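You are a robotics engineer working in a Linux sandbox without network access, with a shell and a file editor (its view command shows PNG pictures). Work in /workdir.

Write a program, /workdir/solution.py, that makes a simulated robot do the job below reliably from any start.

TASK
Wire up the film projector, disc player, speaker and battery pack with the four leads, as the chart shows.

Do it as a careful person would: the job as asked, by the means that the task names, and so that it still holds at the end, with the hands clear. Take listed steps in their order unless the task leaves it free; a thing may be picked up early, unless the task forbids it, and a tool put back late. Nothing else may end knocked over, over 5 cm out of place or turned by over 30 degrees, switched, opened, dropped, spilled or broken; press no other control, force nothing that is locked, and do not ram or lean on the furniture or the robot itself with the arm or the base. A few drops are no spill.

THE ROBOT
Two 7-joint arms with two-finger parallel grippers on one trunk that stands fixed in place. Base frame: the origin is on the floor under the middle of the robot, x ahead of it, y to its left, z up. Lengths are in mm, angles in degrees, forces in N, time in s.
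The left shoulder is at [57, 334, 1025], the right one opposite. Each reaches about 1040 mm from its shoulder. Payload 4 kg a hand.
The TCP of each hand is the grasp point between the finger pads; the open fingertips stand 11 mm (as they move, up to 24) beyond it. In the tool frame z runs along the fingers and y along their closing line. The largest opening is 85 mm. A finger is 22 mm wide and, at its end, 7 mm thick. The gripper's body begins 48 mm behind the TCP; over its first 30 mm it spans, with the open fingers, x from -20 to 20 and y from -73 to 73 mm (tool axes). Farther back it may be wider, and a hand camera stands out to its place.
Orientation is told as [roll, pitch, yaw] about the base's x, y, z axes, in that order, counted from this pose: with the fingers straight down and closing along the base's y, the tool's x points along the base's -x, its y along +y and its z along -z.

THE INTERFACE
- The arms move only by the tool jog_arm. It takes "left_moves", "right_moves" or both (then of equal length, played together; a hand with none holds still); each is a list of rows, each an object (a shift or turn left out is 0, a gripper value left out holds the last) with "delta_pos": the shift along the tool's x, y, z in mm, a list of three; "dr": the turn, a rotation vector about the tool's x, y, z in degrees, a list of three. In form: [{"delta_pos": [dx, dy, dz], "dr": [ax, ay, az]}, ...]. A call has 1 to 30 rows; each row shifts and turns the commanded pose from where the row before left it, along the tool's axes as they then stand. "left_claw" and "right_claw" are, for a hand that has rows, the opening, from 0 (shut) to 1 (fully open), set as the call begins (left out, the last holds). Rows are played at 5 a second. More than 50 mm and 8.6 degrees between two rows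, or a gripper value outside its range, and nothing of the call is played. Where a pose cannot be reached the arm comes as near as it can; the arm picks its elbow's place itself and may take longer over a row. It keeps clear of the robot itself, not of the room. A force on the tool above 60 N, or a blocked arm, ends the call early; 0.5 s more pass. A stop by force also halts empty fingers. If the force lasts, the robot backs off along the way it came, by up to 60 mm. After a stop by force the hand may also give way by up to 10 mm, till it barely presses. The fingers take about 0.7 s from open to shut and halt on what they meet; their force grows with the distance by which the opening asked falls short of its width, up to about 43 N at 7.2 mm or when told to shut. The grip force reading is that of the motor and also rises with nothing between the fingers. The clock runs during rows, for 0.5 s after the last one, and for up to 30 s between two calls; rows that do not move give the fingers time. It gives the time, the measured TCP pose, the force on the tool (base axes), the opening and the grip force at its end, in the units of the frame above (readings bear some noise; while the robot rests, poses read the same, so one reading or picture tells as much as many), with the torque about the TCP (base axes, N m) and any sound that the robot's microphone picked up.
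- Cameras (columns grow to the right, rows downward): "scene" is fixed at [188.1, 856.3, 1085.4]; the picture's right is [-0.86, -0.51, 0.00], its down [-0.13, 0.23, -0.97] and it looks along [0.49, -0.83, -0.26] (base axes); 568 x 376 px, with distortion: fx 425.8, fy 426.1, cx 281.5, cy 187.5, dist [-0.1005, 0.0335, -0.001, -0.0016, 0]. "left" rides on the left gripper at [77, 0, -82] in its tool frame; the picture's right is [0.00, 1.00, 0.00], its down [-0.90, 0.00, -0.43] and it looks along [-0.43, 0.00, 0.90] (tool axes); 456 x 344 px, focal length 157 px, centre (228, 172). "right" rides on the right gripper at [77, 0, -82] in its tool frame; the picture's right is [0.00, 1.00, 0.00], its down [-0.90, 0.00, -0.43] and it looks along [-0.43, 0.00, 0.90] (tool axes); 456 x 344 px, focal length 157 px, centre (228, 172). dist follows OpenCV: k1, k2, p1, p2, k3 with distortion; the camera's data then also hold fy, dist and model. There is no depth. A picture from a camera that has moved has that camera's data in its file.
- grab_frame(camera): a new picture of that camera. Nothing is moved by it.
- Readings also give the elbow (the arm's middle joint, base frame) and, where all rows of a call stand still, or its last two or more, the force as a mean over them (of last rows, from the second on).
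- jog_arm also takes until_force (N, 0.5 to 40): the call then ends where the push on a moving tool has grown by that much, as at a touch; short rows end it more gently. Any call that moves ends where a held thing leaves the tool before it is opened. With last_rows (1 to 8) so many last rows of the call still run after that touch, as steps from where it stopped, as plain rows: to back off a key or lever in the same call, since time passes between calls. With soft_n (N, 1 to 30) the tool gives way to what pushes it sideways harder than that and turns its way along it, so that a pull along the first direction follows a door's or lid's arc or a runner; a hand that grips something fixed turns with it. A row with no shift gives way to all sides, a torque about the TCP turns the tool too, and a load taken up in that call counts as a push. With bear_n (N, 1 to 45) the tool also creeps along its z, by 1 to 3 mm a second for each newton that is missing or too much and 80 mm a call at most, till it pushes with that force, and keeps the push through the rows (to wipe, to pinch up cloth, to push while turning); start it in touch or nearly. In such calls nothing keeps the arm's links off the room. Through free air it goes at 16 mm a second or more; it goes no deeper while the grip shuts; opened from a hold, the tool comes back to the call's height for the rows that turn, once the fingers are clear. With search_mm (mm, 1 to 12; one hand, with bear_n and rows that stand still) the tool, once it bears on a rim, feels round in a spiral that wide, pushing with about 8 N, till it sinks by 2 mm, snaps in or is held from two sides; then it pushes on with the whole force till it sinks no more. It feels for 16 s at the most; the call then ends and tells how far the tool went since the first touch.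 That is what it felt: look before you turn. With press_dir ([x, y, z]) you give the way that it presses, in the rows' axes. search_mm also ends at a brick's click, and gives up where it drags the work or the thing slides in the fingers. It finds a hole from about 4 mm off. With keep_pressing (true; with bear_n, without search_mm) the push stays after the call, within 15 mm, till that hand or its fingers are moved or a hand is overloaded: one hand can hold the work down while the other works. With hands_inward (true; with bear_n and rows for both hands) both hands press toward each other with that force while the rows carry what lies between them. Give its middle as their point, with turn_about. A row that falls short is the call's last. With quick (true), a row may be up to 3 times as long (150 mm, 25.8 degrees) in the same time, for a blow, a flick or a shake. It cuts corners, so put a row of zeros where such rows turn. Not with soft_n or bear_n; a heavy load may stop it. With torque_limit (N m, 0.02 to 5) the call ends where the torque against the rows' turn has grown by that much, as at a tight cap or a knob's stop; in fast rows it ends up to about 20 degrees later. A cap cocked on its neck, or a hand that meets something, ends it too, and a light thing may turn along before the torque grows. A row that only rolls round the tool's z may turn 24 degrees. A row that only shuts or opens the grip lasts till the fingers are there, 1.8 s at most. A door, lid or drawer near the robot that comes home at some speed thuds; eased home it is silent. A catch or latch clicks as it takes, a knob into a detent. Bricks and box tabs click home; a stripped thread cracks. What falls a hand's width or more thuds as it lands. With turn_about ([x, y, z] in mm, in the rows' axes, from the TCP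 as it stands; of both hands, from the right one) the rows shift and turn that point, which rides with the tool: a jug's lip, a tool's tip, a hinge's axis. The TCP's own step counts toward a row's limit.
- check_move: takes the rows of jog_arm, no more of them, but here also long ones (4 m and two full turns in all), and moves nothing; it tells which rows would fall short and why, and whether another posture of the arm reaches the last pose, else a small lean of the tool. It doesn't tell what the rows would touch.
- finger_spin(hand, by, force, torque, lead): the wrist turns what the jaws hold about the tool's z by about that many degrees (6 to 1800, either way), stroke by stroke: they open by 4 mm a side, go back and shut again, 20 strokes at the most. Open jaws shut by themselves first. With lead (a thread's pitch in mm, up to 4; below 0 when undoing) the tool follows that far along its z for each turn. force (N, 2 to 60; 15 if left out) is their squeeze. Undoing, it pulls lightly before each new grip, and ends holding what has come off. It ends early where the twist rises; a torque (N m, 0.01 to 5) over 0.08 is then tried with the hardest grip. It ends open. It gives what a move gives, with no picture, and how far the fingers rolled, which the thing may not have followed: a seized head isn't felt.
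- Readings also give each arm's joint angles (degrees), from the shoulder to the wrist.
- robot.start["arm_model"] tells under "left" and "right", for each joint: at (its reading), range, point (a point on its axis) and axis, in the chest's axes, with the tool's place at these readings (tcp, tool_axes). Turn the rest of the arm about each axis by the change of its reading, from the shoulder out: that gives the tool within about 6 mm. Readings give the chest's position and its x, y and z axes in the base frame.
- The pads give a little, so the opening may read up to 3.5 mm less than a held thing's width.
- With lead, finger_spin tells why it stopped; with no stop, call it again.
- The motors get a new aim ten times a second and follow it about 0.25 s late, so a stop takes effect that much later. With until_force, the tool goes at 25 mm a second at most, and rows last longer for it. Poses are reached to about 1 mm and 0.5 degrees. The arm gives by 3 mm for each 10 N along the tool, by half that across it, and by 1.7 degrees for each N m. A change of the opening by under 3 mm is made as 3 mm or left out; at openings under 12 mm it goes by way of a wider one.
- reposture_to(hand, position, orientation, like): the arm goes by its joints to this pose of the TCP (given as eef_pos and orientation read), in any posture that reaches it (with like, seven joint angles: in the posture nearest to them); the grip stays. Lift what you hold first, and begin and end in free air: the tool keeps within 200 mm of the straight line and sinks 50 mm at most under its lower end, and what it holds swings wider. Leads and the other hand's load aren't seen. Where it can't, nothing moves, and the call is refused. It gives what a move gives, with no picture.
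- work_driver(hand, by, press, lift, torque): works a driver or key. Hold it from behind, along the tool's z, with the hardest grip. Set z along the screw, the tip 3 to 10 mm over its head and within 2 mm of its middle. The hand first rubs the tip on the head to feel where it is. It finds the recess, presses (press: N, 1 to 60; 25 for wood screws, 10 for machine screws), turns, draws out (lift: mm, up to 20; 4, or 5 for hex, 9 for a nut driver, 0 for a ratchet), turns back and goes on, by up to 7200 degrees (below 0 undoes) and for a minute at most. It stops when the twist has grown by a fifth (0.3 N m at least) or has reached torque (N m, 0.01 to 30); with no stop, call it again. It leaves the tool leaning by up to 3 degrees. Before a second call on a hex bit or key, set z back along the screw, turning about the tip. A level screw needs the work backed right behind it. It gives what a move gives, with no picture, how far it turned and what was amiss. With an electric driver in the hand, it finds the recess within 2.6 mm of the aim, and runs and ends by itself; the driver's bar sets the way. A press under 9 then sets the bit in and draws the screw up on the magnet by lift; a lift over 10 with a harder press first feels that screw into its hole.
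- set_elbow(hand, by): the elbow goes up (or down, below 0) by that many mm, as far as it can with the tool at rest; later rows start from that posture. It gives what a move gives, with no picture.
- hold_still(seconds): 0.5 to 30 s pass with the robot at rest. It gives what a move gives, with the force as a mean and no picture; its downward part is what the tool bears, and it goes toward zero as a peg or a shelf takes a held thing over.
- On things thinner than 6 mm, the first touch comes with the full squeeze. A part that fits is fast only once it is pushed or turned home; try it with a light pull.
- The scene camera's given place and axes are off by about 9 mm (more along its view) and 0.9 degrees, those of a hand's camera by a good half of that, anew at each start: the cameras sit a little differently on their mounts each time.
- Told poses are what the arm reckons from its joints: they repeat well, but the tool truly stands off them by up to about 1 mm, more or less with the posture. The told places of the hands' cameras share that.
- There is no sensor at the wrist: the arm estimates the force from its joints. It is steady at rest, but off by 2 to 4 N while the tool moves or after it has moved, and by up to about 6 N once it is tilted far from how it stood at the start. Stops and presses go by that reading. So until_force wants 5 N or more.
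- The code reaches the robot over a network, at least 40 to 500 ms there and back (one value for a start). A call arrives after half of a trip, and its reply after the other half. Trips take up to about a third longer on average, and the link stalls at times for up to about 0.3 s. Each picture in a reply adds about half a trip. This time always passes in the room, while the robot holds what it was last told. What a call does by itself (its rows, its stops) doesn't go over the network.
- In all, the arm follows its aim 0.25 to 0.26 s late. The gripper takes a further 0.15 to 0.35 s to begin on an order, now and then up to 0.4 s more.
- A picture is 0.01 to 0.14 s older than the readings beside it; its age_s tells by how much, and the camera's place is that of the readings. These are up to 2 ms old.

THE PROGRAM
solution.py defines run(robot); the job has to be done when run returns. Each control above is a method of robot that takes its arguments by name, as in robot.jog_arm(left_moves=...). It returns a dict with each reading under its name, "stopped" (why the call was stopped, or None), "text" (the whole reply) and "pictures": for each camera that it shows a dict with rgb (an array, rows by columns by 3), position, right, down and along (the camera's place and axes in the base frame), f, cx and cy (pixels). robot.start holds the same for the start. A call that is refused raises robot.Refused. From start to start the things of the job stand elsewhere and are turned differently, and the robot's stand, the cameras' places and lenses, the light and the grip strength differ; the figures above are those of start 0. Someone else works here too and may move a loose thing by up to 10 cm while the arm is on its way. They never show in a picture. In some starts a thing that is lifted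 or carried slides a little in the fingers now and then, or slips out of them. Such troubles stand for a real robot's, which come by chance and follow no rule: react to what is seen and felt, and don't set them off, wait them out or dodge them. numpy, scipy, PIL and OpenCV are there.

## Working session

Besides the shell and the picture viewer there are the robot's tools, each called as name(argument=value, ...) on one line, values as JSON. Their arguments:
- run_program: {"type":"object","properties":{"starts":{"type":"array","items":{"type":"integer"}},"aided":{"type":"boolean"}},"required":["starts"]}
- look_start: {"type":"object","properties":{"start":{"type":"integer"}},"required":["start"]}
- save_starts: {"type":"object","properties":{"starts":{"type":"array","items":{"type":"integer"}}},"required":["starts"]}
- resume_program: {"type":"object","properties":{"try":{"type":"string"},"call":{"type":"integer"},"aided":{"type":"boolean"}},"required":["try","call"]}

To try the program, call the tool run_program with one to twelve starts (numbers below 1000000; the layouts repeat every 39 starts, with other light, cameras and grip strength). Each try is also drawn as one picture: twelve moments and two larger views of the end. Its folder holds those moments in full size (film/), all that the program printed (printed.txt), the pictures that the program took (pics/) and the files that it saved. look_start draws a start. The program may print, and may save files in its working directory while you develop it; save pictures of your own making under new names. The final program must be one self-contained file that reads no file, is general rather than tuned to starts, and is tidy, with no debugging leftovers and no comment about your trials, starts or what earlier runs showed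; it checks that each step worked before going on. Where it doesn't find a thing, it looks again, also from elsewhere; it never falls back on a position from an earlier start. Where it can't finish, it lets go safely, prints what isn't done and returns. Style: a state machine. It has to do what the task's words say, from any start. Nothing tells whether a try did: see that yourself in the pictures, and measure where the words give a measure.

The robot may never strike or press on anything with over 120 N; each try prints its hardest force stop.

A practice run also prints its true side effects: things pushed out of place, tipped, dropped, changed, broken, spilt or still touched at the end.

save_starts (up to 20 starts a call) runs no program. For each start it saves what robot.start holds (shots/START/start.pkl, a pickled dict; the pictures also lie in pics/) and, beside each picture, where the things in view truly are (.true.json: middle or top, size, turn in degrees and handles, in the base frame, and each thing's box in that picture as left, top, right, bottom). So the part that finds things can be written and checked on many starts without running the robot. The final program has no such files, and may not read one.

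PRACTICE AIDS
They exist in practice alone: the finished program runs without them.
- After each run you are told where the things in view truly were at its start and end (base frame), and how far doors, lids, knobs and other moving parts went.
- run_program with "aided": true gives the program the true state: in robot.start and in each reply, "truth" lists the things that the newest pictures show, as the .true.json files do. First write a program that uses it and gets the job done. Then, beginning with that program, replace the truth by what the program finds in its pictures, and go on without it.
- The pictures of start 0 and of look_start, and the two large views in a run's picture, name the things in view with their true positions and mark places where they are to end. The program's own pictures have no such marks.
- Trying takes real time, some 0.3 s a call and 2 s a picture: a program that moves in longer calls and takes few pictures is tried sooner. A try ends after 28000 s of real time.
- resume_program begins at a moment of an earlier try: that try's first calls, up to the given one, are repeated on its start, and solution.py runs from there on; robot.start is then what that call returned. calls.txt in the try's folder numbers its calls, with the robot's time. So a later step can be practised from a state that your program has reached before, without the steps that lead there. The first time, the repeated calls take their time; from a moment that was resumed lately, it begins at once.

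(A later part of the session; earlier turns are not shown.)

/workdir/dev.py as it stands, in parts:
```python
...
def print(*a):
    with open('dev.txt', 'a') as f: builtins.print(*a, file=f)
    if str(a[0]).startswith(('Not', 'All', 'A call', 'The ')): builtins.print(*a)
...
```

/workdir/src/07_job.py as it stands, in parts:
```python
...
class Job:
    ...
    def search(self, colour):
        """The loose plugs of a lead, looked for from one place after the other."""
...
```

View /workdir/tmp/m.png

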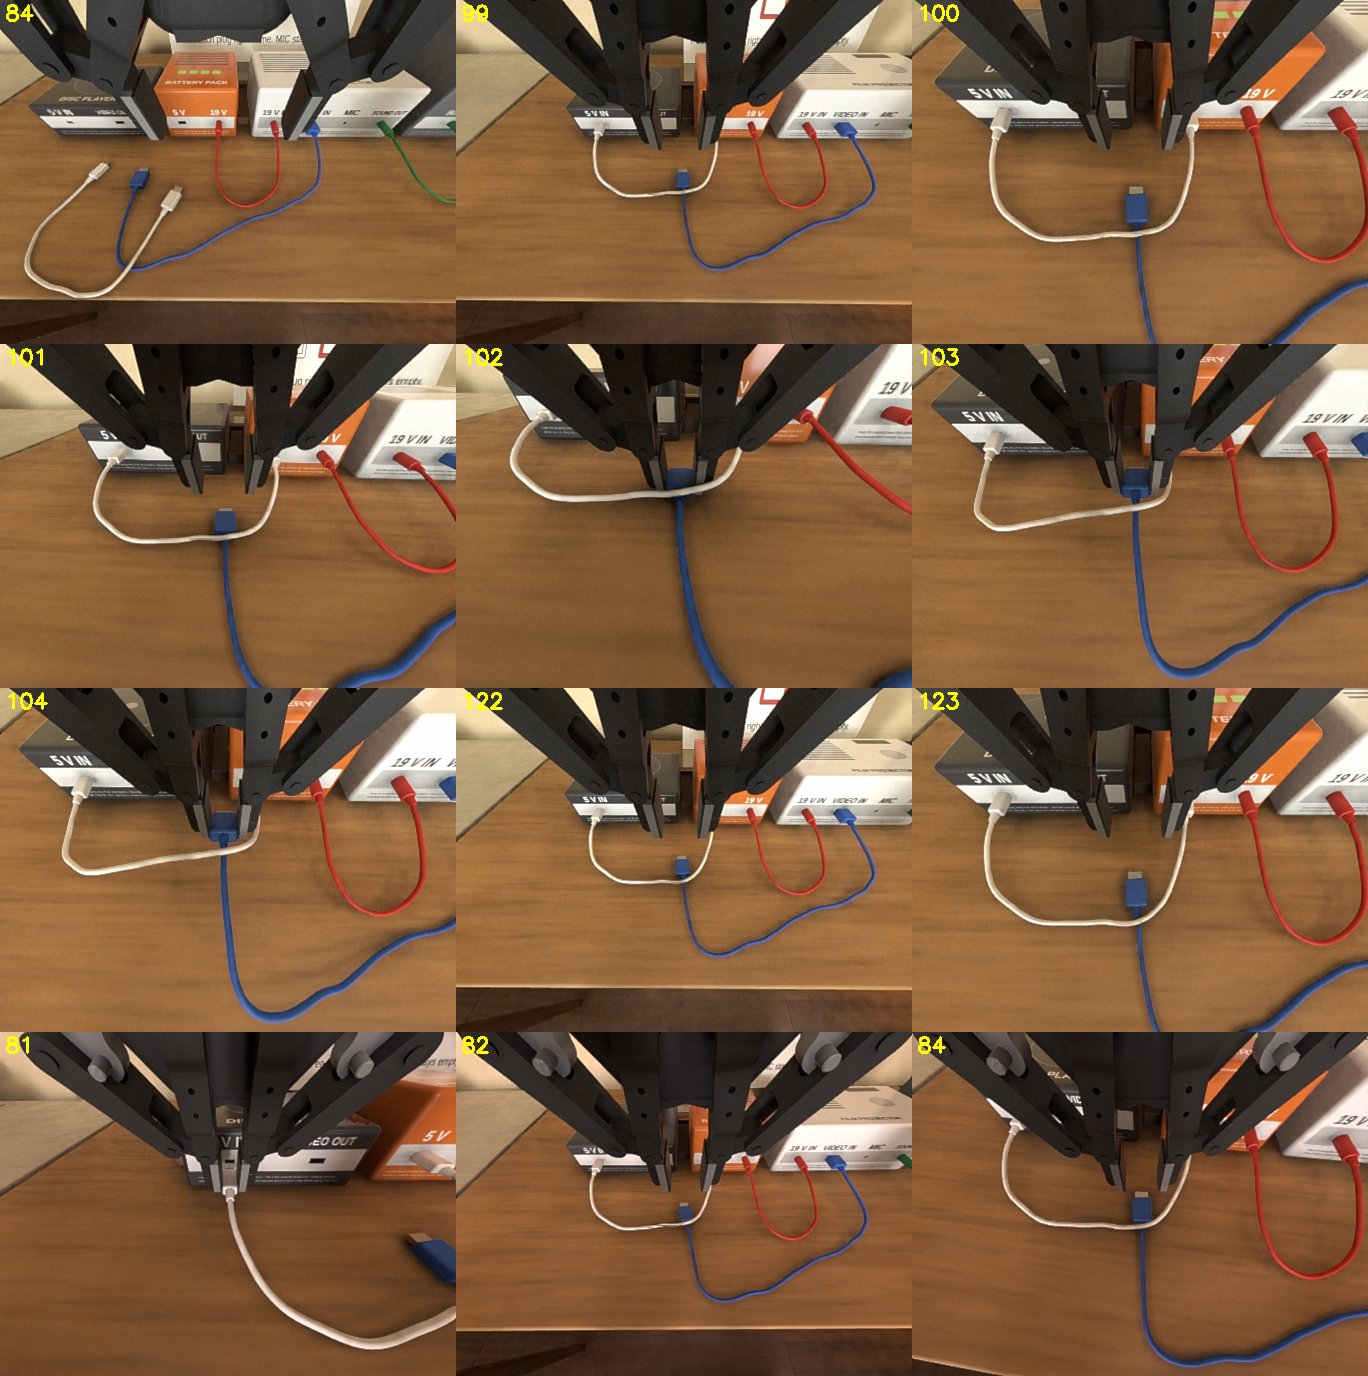

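```bash
cd /workdir && grep -h '#hold' runs/02[345]_start*/dev.txt | grep -v None | awk '{print}' | python -c "
import sys,re
for l in sys.stdin:
    m=re.search(r'w (\S+) \[(.*?)\]',l); s=[float(x) for x in m[2].split()]
    if max(map(abs,s))>2.6: print(l.strip())
"; grep -B6 -A3 'has slid' runs/025_start9/dev.txt | cut -c1-160;  grep -A60 -m1 'SOUND OUT of the film projector: plugged' runs/025_start8/dev.txt | grep -v '#locate\|#search' | cut -c1-520 | head -60; head -5 runs/025_start7/calls.txt
```

```text
#hold w 16.8 [-0.2  3. ] true-est [-0.4  1.1  0.7] dyaw -0 dpitch -3
#hold w 20.8 [ 7.  -1.5] true-est [ 3.   0.3 -0.7] dyaw 0 dpitch 0
#hold w 11.9 [7.  0.2] true-est [ 2.1 -0.7  1.2] dyaw -5 dpitch 5
#hold w 20.8 [-7.   0.5] true-est [-0.2 -0.6  1.5] dyaw -0 dpitch 0
#hold w 21.3 [7. 0.] true-est [ 0.5 -0.7  0.6] dyaw 0 dpitch -0
#hold w 20.8 [7. 0.] true-est [0.5 0.  0.9] dyaw -0 dpitch -0
#hold w 20.8 [7. 0.] true-est [ 0.  -0.1  1.3] dyaw -0 dpitch -0
#hold w 11.6 [-7.   0.5] true-est [ 1.1 -0.2  1.4] dyaw -3 dpitch 5
19 V of the battery pack: plugged in
  #search red [('barrel', array([ 509.8, -114.7]), -80, 0.89)]
  #plan right PLUG_IN [-14.5   0. ] 0.8 6 6 [ 508.  -106.8  767.2  -78.6   20. ] False 
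  #hold w 12.0 None true-est [1.2 0.2 1.3] dyaw 0 dpitch 5
  #grip -> SIGHT v33 t=146 right
  #hold w 11.6 [-7.   0.5] true-est [ 1.1 -0.2  1.4] dyaw -3 dpitch 5
19 V IN of the film projector: the plug has slid in the fingers
19 V IN of the film projector: the plug is laid down to be taken anew
  #lay_down -> CHOOSE v35 t=161 right
  #search red [('barrel', array([580.6,  18. ]), -13, 0.8)]
SOUND OUT of the film projector: plugged in
  #plan right PLUG_IN [-14.5   0. ] 0.8 6 6 [ 585.1 -331.2  767.3  -33.5   27. ] False 
  #hold w 10.7 None true-est [-0.3 -1.6 -0.3] dyaw -1 dpitch -0
  #grip -> SIGHT v63 t=293 right
  #hold w 10.7 [0.5 0.5] true-est [ 0.5  0.4 -0.3] dyaw -4 dpitch 0
  #sees True [ 682.6 -315.2    0.1] [ 680. -315.   -0.] true-est [-0.4  0.9 -1. ] dyaw 1 dpitch -1
  #sees True [ 682.8 -315.1    0.1] [ 680. -315.   -0.] true-est [-0.7 -0.1 -0.2] dyaw -0 dpitch -2
  #press jack SNAP snap  w 10.7 maxF 23 lat [1.8 4.6] off [0.3 0.8] 0.1:3(-0.2) 1.6:8(-0.5) 4.4:10(-0.1) 5.6:11(-0.3) 6.2:15(0.1) 6.4:17(0.0) 7.6:17(0.8) 8.0:21(0.8) 8.2:22(0.7) 9.2:23(-0.2) 10.9:23(-0.7) 10.9:23(-0.7) 11.8:21(-0.7) 14.1:19(0.1)
  #push -> RELEASE v66 t=322 right
SOUND IN of the speaker: plugged in
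  #clear -> CHOOSE v68 t=330 
  #plan right PLUG_IN [-14.5   0. ] 0.8 6 6 [598.  -37.5 767.   21.9  20. ] False 
  #hold w 20.9 None true-est [-0.4  1.1  0.2] dyaw 0 dpitch -0
  #grip -> SIGHT v72 t=354 right
  #hold w 20.9 [-1.  -0.2] true-est [0.2 0.4 0.3] dyaw 1 dpitch -1
  #sees True [681.  -94.2  -0.4] [681. -95.  -0.] true-est [0.3 0.1 0. ] dyaw -0 dpitch 0
  #sees True [680.8 -94.5   0.1] [681. -95.  -0.] true-est [-0.5  0.7  0. ] dyaw 0 dpitch 0
  #press HDMI FAIL   w 20.9 maxF 30 lat [3.6 4.4] off [0.5 0.2] -0.2:3(-0.0) 0.6:8(-0.0) 1.9:10(0.0) 2.4:16(-0.1) 3.5:18(0.1) 4.2:17(-0.0) 4.8:18(-0.0) 4.9:21(-0.0) 4.8:23(-0.1) 4.8:24(-0.1) 4.9:25(-0.2) 4.9:25(-0.2) 4.9:22(-0.2) 5.1:24(-0.2) 5.2:24(-0.1) 5.2:24(-0.1) 5.2:23(-0.1) 5.4:29(-0.2) 5.7:30(-0.1)
  #push -> RELEASE v75 t=402 right
VIDEO IN of the film projector: the plug hasn't snapped home
  #seated VIDEO IN of the film projector v77 (array([-6.4, -1.5,  0. ]), 1, 0.94, 'true-est [1.6 1.4 0.2] dyaw -0 dpitch 0')
  #press HDMI FAIL   w 6.4 maxF 16 lat [3.6 1.3] off [0.6 0.8] 2.3:7(-0.1) 2.4:11(-0.5) 2.4:12(-0.6) 2.4:16(-0.8)
VIDEO IN of the film projector: the plug still hasn't snapped home
  #reseat -> CHOOSE v77 t=432 right
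  #clear -> APPROACH v79 t=443 
  #plan left SHIFT [-14.5   0. ] 0.8 6 6 [503.7 217.1 764.6  21.6  -0. ] [497.9 179.8] inway
  #grip -> LAY_DOWN v81 t=458 left
VIDEO OUT of the disc player: the plug is moved out of the other leads' way
  #lay_down -> CHOOSE v81 t=467 left
  #clear -> CHOOSE v83 t=472 
  #plan left PLUG_IN [-14.5   0. ] 0.8 6 6 [523.7 415.4 767.2  23.6  20. ] False 
  #hold w 12.8 None true-est [2.  0.2 0.8] dyaw -1 dpitch -0
  #grip -> SIGHT v87 t=492 left
  #hold w 12.8 [1. 1.] true-est [ 1.8 -0.   0.6] dyaw 0 dpitch -0
  #sees True [679.3 320.2  -0.4] [680. 320.  -0.] true-est [ 1.8 -0.3  0.5] dyaw 0 dpitch -0
  #sees False [679.3 320.2  -0.4] [680. 320.  -0.] true-est [ 2.   0.3 -0.1] dyaw 0 dpitch -0
  #press USB-C SNAP snap  w 12.8 maxF 18 lat [1.9 3.6] off [0.7 0.6] -1.3:5(0.3) -0.7:10(0.6) 1.0:13(0.5) 2.4:13(0.6) 2.4:16(0.6) 5.8:18(0.3)
  #push -> RELEASE v90 t=512 left
5 V IN of the disc player: plugged in
  #plan left PLUG_IN [-14.5   0. ] 0.8 6 6 [580.5 292.8 767.1   6.1  20. ] False 
  #hold w 16.8 None true-est [ 0.5 -0.1  0.3] dyaw 0 dpitch -0
  #grip -> SIGHT v94 t=532 left
  #hold w 16.8 [-1.   0.2] true-est [ 0.5 -0.1 -0.2] dyaw 0 dpitch -0
  #sees True [678.2 130.2  -0.9] [680. 130.  -0.] true-est [1.2 0.4 0.1] dyaw 0 dpitch 0
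  #sees True [678.9 130.8  -0.9] [680. 130.  -0.] true-est [ 1.3 -0.5  0.9] dyaw -0 dpitch -0
  #press USB-A SNAP snap  w 16.8 maxF 11 lat [1.8 1.8] off [0.7 0.2] -0.2:-3(0.1) 1.6:3(0.1) 2.6:8(0.0) 3.9:9(0.1) 6.2:11(0.2) 8.4:11(0.1)
  #push -> RELEASE v97 t=552 left
5 V of the battery pack: plugged in
  #plan left PLUG_IN [-14.5   0. ] 0.8 6 6 [490.3 182.  766.9   6.3  20. ] False 
1 1.9 s jog_arm
2 2.1 s grab_frame
3 5.7 s jog_arm
4 7.5 s jog_arm
5 7.8 s grab_frame
```

```bash
cd /workdir && tail -42 runs/025_start8/dev.txt | grep -v '#locate\|#search' | cut -c1-620; echo; grep '#press.*FAIL' runs/025_start28/dev.txt runs/025_start14/dev.txt | cut -c1-520; grep -h -A1 '#seated 5 V of' runs/025_start7/dev.txt | cut -c1-200 | head -30; grep -h '#press.*SNAP' runs/02[345]*/dev.txt | awk '{print $2,$8}' | sort | python -c "
import sys,collections
d=collections.defaultdict(list)
for l in sys.stdin:
    k,f=l.split(); d[k].append(int(f))
for k,v in d.items(): print(k,sorted(v))"
```

```text
  #seated SOUND IN of the speaker v106 (array([-5.5, -0.2,  0. ]), 0, 0.86, 'true-est [2.4 0.3 0.2] dyaw -0 dpitch -1')
  #inspect -> RESEAT v106 t=612 right
  #seated SOUND IN of the speaker v108 (array([-5.7, -0. ,  0. ]), 0, 0.86, 'true-est [2.7 0.1 0.2] dyaw 0 dpitch -1')
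  #press jack FAIL   w 7.2 maxF 40 lat [3.8 8.1] off [1.1 2.9] 8.9:6(0.4) 8.9:11(-0.2) 8.9:19(-0.2) 9.0:19(0.5) 8.9:22(1.0) 9.0:24(1.1) 9.1:27(1.0) 10.5:29(-0.3) 11.8:30(-1.1) 12.9:30(-1.7) 12.9:32(-1.8) 13.1:33(0.2) 14.2:34(2.6) 14.6:38(0.4) 15.6:36(-1.5) 16.8:36(-1.9) 17.5:36(-2.3) 17.8:37(-2.8) 17.8:37(-2.6) 18.0:37(0.1) 18.0:36(1.3) 18.1:38(-1.6) 18.3:38(-1.5) 18.3:40(-1.7) 18.3:37(-2.9)
SOUND IN of the speaker: pressed home
  #reseat -> CHOOSE v108 t=678 right
  #seated SOUND IN of the speaker v110 (array([-6. ,  0.1,  0. ]), 0, 0.85, 'true-est [2.5 0.4 0.2] dyaw -0 dpitch 0')
  #seated VIDEO IN of the film projector v112 (array([-7.4, -1.2,  0. ]), -1, 0.95, 'true-est [ 1.4  0.6 -0.8] dyaw -0 dpitch -3')
  #inspect -> RESEAT v112 t=691 right
  #seated VIDEO IN of the film projector v114 (array([-7.3, -1.4,  0. ]), -2, 0.94, 'true-est [ 1.5  0.6 -0.8] dyaw -0 dpitch -3')
  #press HDMI FAIL   w 3.5 maxF 46 lat [ 5.8 25.6] off [1.3 5.2] 1.4:8(-0.2) 2.2:11(-0.8) 2.1:14(0.8) 2.5:19(-0.2) 2.7:21(-1.1) 3.5:23(2.5) 3.7:25(2.1) 4.1:27(1.0) 4.3:27(0.6) 4.8:28(-0.8) 4.9:30(-0.9) 5.0:32(-1.2) 5.1:35(-1.5) 5.3:35(-1.8) 7.8:36(5.1) 7.7:38(5.2) 7.8:41(5.0) 8.0:44(4.7) 8.1:46(4.4)
VIDEO IN of the film projector: the plug still hasn't snapped home
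  #reseat -> CHOOSE v114 t=749 right
  #seated SOUND IN of the speaker v116 (array([-4.2,  0. ,  0. ]), 0, 0.85, 'true-est [2.2 0.1 0.2] dyaw -0 dpitch 0')
  #seated VIDEO IN of the film projector v118 (array([-2.8, -1. ,  0. ]), -5, 0.93, 'true-est [ 1.1  1.1 -0.8] dyaw -1 dpitch -3')
  #inspect -> RESEAT v118 t=761 right
  #seated VIDEO IN of the film projector v120 (array([-3. , -1.2,  0. ]), -5, 0.94, 'true-est [ 1.4  1.2 -0.8] dyaw -1 dpitch -3')
  #press HDMI SNAP snap  w 6.7 maxF 16 lat [1.2 2.5] off [0.7 2.8] 7.5:7(-0.4) 7.5:10(-0.5) 7.5:13(-0.5) 7.5:15(-0.7) 9.2:16(2.8)
VIDEO IN of the film projector: pressed home
  #reseat -> CHOOSE v120 t=791 right
  #seated SOUND IN of the speaker v122 (array([-3.5,  1. ,  0. ]), 0, 0.82, 'true-est [ 1.6 -0.5  0.2] dyaw -2 dpitch 0')
  #seated VIDEO IN of the film projector v124 (array([ 1.4, -0.8,  0. ]), -1, 0.92, 'true-est [ 0.4 -0.8  1.2] dyaw -1 dpitch 2')
  #seated 19 V IN of the film projector v125 (array([ 1.5, -1.1,  0. ]), 0, 0.85, 'true-est [ 1.3 -0.3  0.2] dyaw -1 dpitch -1')
  #seated SOUND OUT of the film projector v126 (array([ 0.5, -1.2,  0. ]), 0, 0.9, 'true-est [ 0.7 -0.2  0.2] dyaw -1 dpitch 0')
  #seated 5 V of the battery pack v128 (array([-2.8, -0.3,  0. ]), -1, 0.87, 'true-est [1.8 0.2 0.3] dyaw 0 dpitch 0')
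  #seated 19 V of the battery pack v129 (array([-0.3, -0.7,  0. ]), 1, 0.92, 'true-est [-0.3  0.1 -0.7] dyaw 0 dpitch -2')
  #seated 5 V IN of the disc player v131 (array([-1.7, -0.5,  0. ]), 1, 0.89, 'true-est [ 2.  -0.   0.3] dyaw 0 dpitch -1')
  #seated VIDEO OUT of the disc player v132 (array([ 0.1, -0. ,  0. ]), 0, 0.93, 'true-est [ 0.7 -0.6  0.3] dyaw -0 dpitch 0')
  #inspect -> FINISH v132 t=829 
All four leads are plugged in.
  #finish -> DONE v132 t=832 

runs/025_start28/dev.txt:  #press barrel FAIL   w 11.5 maxF 28 lat [1.8 6.7] off [0.4 1.5] 0.5:1(0.1) 1.1:5(-0.6) 1.1:10(-0.5) 3.7:11(-0.2) 4.3:16(-0.3) 4.5:16(-0.3) 6.1:16(1.0) 6.3:20(1.0) 8.1:20(1.5) 8.4:25(1.0) 8.6:25(0.2) 8.6:25(0.2) 8.7:24(0.1) 8.8:23(0.3) 8.8:22(0.4) 8.8:24(0.5) 8.8:23(0.5) 8.9:25(0.6) 9.0:28(0.4) 9.0:28(0.4)
runs/025_start14/dev.txt:  #press jack FAIL   w 6.8 maxF 41 lat [14.1 14.3] off [3.  2.2] 9.2:4(-0.6) 9.3:8(-0.4) 9.4:14(-0.3) 9.8:14(0.5) 11.0:15(1.6) 11.1:20(1.4) 11.1:25(0.6) 11.0:29(-0.0) 11.2:30(-0.8) 11.4:34(-0.9) 12.0:32(-0.3) 13.6:32(0.4) 15.4:30(2.1) 16.4:32(2.2) 17.7:36(1.7) 18.0:38(1.8) 18.3:41(1.5) 18.3:41(1.5) 18.3:37(1.3) 18.3:34(1.0) 18.4:38(1.0) 18.4:38(1.4) 18.5:39(1.6) 18.4:41(1.5)
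  #seated 5 V of the battery pack v116 (array([-3.8,  0.4,  0. ]), -5, 0.86, 'true-est [1.1 0.5 2.1] dyaw 0 dpitch 3')
  #seated 19 V of the battery pack v117 (array([-1.2, -0.1,  0. ]), 0, 0.91, 'true-est [-0.1  0.2  1.1] dyaw -0 dpitch -1')
--
  #seated 5 V of the battery pack v139 (array([-4.4,  0.2,  0. ]), -4, 0.86, 'true-est [1.3 0.6 2.1] dyaw 0 dpitch 3')
  #seated 19 V of the battery pack v140 (array([-0. ,  0.2,  0. ]), 2, 0.9, 'true-est [ 0.1 -0.1  1.1] dyaw -0 dpitch -1')
--
  #seated 5 V of the battery pack v161 (array([-4.7,  0.3,  0. ]), -4, 0.85, 'true-est [1.3 0.4 2.1] dyaw 1 dpitch 3')
  #inspect -> RESEAT v161 t=900 left
--
  #seated 5 V of the battery pack v163 (array([-3.5,  0.7,  0. ]), -5, 0.85, 'true-est [1.2 0.3 2.1] dyaw -0 dpitch 3')
5 V of the battery pack: the plug isn't in the socket
--
  #seated 5 V of the battery pack v214 (array([-3.1,  0.1,  0. ]), -5, 0.87, 'true-est [1.1 0.  2.1] dyaw 0 dpitch 3')
  #inspect -> RESEAT v214 t=1078 left
--
  #seated 5 V of the battery pack v216 (array([-4.4,  0.2,  0. ]), -2, 0.86, 'true-est [ 1.1 -0.1  2.1] dyaw -0 dpitch 3')
5 V of the battery pack: the plug isn't in the socket
--
  #seated 5 V of the battery pack v234 (array([-3.1,  0.3,  0. ]), -6, 0.87, 'true-est [1.1 0.7 2.1] dyaw 0 dpitch 2')
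  #inspect -> RESEAT v234 t=1175 left
--
  #seated 5 V of the battery pack v236 (array([-3.9,  0.1,  0. ]), -5, 0.88, 'true-est [0.9 0.7 2.1] dyaw 0 dpitch 2')
5 V of the battery pack: the plug isn't in the socket
--
  #seated 5 V of the battery pack v315 (array([-4.2,  0.4,  0. ]), -5, 0.9, 'true-est [1.4 0.4 1.1] dyaw 0 dpitch -1')
  #inspect -> RESEAT v315 t=1498 left
--
  #seated 5 V of the battery pack v317 (array([-2.9,  0.2,  0. ]), -6, 0.9, 'true-est [1.4 0.8 1.1] dyaw 0 dpitch -1')
  #press USB-A FAIL   w 7.6 maxF 40 lat [4.2 6.1] off [1.1 2. ] 8.2:8(-0.4) 8.3:13(-0.5) 8.6:13(0.3) 8.7:15(1.8) 8.8:19(1.8) 9.7:22(1.2) 9.9:23(-0.4) 9.9:27(-1.5) 9.9:28(-1.8) 10.0:29(-2.0) 10.3:29(-0
--
HDMI [9, 10, 11, 12, 12, 12, 12, 12, 12, 12, 12, 12, 12, 13, 13, 13, 13, 13, 13, 13, 14, 14, 14, 14, 14, 15, 15, 15, 16, 16, 16, 16, 16, 16, 16, 16, 16, 16, 17, 17, 17, 17, 17, 17, 18, 18, 18, 18, 18, 18, 19, 19, 19, 20, 20, 20, 20, 21, 21, 21, 21, 21, 22, 22, 22, 22, 23, 24, 25, 30]
USB-A [9, 9, 9, 10, 10, 10, 10, 11, 11, 11, 11, 11, 12, 12, 12, 12, 12, 12, 12, 13, 13, 13, 13, 14, 14, 15, 15, 16, 16, 16, 17, 17, 18, 18, 19, 19]
USB-C [9, 9, 10, 10, 10, 10, 11, 11, 11, 12, 12, 12, 12, 13, 13, 13, 13, 13, 14, 14, 14, 14, 14, 15, 15, 15, 15, 15, 16, 17, 18, 18, 19, 19, 20, 21]
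barrel [7, 8, 8, 10, 10, 10, 10, 11, 11, 11, 11, 11, 11, 11, 11, 11, 12, 12, 12, 12, 12, 12, 12, 12, 13, 13, 13, 13, 14, 14, 14, 15, 16, 16, 16, 16, 16, 16, 17, 17, 17, 17, 17, 17, 17, 17, 18, 18, 18, 18, 18, 18, 18, 18, 19, 19, 19, 19, 19, 19, 19, 20, 20, 20, 21, 21, 21, 22, 22, 22, 23, 24]
jack [7, 9, 10, 10, 10, 11, 11, 11, 11, 11, 11, 11, 12, 12, 12, 12, 12, 13, 13, 13, 13, 13, 13, 13, 13, 14, 14, 15, 15, 15, 15, 15, 15, 15, 15, 16, 16, 16, 16, 17, 17, 17, 17, 17, 17, 17, 17, 18, 18, 18, 18, 18, 19, 19, 19, 19, 20, 20, 20, 20, 20, 20, 20, 21, 21, 21, 22, 22, 23, 24, 24, 25]
```

```bash
cd /workdir && sed -n '100,400p' runs/025_start23/dev.txt | grep -v '#locate\|#seated\|#sees' | cut -c1-200; echo; for f in runs/01[2-9]*/dev.txt runs/02[012]*/dev.txt; do grep -B2 'has slid' $f | grep '#hold' | sed "s|^|$f |" | cut -c6-120; done | head -40
```

```text
  #recover -> INSPECT v88 t=490 
  #inspect -> RESEAT v99 t=524 left
  #press USB-C FAIL   w 7.0 maxF 40 lat [11.8  6.9] off [2.7 2. ] 2.1:4(-0.3) 2.1:10(-0.4) 3.0:13(-1.0) 3.5:15(0.1) 3.9:16(1.5) 3.7:21(0.5) 3.8:22(0.1) 3.8:26(0.1) 4.5:28(-1.3) 6.0:29(-2.0) 6.7:29(-1.
5 V IN of the disc player: pressed home
  #reseat -> CHOOSE v101 t=586 left
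  #search blue [('HDMI', array([578.8, 209.6]), 10, 0.89)]
  #plan left TUG [-198.5  -62.9] 0.5 4 4 [407.1 115.5 764.2  46.2  -0. ] [593.8 261.6] 
VIDEO OUT of the disc player: the fingers shut to 0.0 mm
  #grip -> CHOOSE v103 t=601 left
  #search blue [('HDMI', array([576.1, 209.6]), 126, 0.58)]
VIDEO OUT of the disc player: the plug isn't where it seemed to be
  #approach -> CHOOSE v119 t=649 
  #search blue [('HDMI', array([576.3, 210.9]), -165, 0.72)]
VIDEO OUT of the disc player: the plug isn't where it seemed to be
  #approach -> CHOOSE v135 t=700 
  #search blue []
No loose blue plug is in sight.
  #inspect -> CHOOSE v165 t=789 
  #search blue [('HDMI', array([578.5, 210.9]), 10, 0.89)]
  #plan left TUG [-58.  -0.] 0.5 1.5 1.5 [534.3 202.  764.2  10.2  -0. ] [593.5 263.9] 
  #grip -> LAY_DOWN v167 t=803 left
VIDEO OUT of the disc player: the plug is laid down to be taken anew
  #lay_down -> CHOOSE v167 t=813 left
  #search blue [('HDMI', array([629.7, 317.8]), 42, 0.9)]
  #plan left PLUG_IN [-14.5   0. ] 0.8 6 6 [622.6 311.6 766.6  41.7  20. ] False 
  #hold w 20.7 None true-est [ 0.1 -0.2  0.7] dyaw -0 dpitch 0
  #grip -> SIGHT v171 t=830 left
  #hold w 21.1 [-0.2 -0.5] true-est [ 0.7 -0.2  0.6] dyaw 0 dpitch -0
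  #press HDMI SNAP snap  w 20.7 maxF 15 lat [3.2 4.9] off [0.4 0.3] 0.1:3(0.2) 1.5:6(0.0) 2.6:9(0.1) 3.7:12(0.1) 3.9:14(0.1) 4.1:15(0.2) 7.5:10(0.3)
  #push -> RELEASE v174 t=851 left
VIDEO OUT of the disc player: plugged in
  #inspect -> FINISH v186 t=888 
All four leads are plugged in.
  #finish -> DONE v186 t=891 

013_start18/dev.txt   #hold w 10.9 [7 7] true-est [ 9.6  2.3 20.1] dyaw 1 dpitch 13
013_start19/dev.txt   #hold w 11.2 [-2.8 -7. ] true-est [-7.9  0.6 -4.9] dyaw -1 dpitch -3
013_start28/dev.txt   #hold w 16.8 [-2.8 -1.2] true-est [-4.4  0.   5.1] dyaw 0 dpitch 28
013_start28/dev.txt   #hold w 16.8 [7.  2.8] true-est [-8.3 -0.5  5.2] dyaw 1 dpitch 49
013_start4/dev.txt   #hold w 12.8 [7.  0.5] true-est [4.  0.2 0.3] dyaw -0 dpitch 0
015_start10/dev.txt   #hold w 12.0 [ 7.  -0.2] true-est [ 1.4 -0.4  1.3] dyaw 2 dpitch 4
015_start11/dev.txt   #hold w 10.8 [7.  0.2] true-est [ 1.9  1.  -0.7] dyaw -4 dpitch -0
021_start20/dev.txt   #hold w 10.9 [ 7. -1.] true-est [ 1.5 -0.1 -0.4] dyaw -4 dpitch -0
021_start27/dev.txt   #hold w 21.1 [ 7.  -1.5] true-est [ 2.1  0.5 -0.6] dyaw 0 dpitch 0
022_start36/dev.txt   #hold w 13.3 [7. 0.] true-est [1.7 0.2 1. ] dyaw 1 dpitch 0
```

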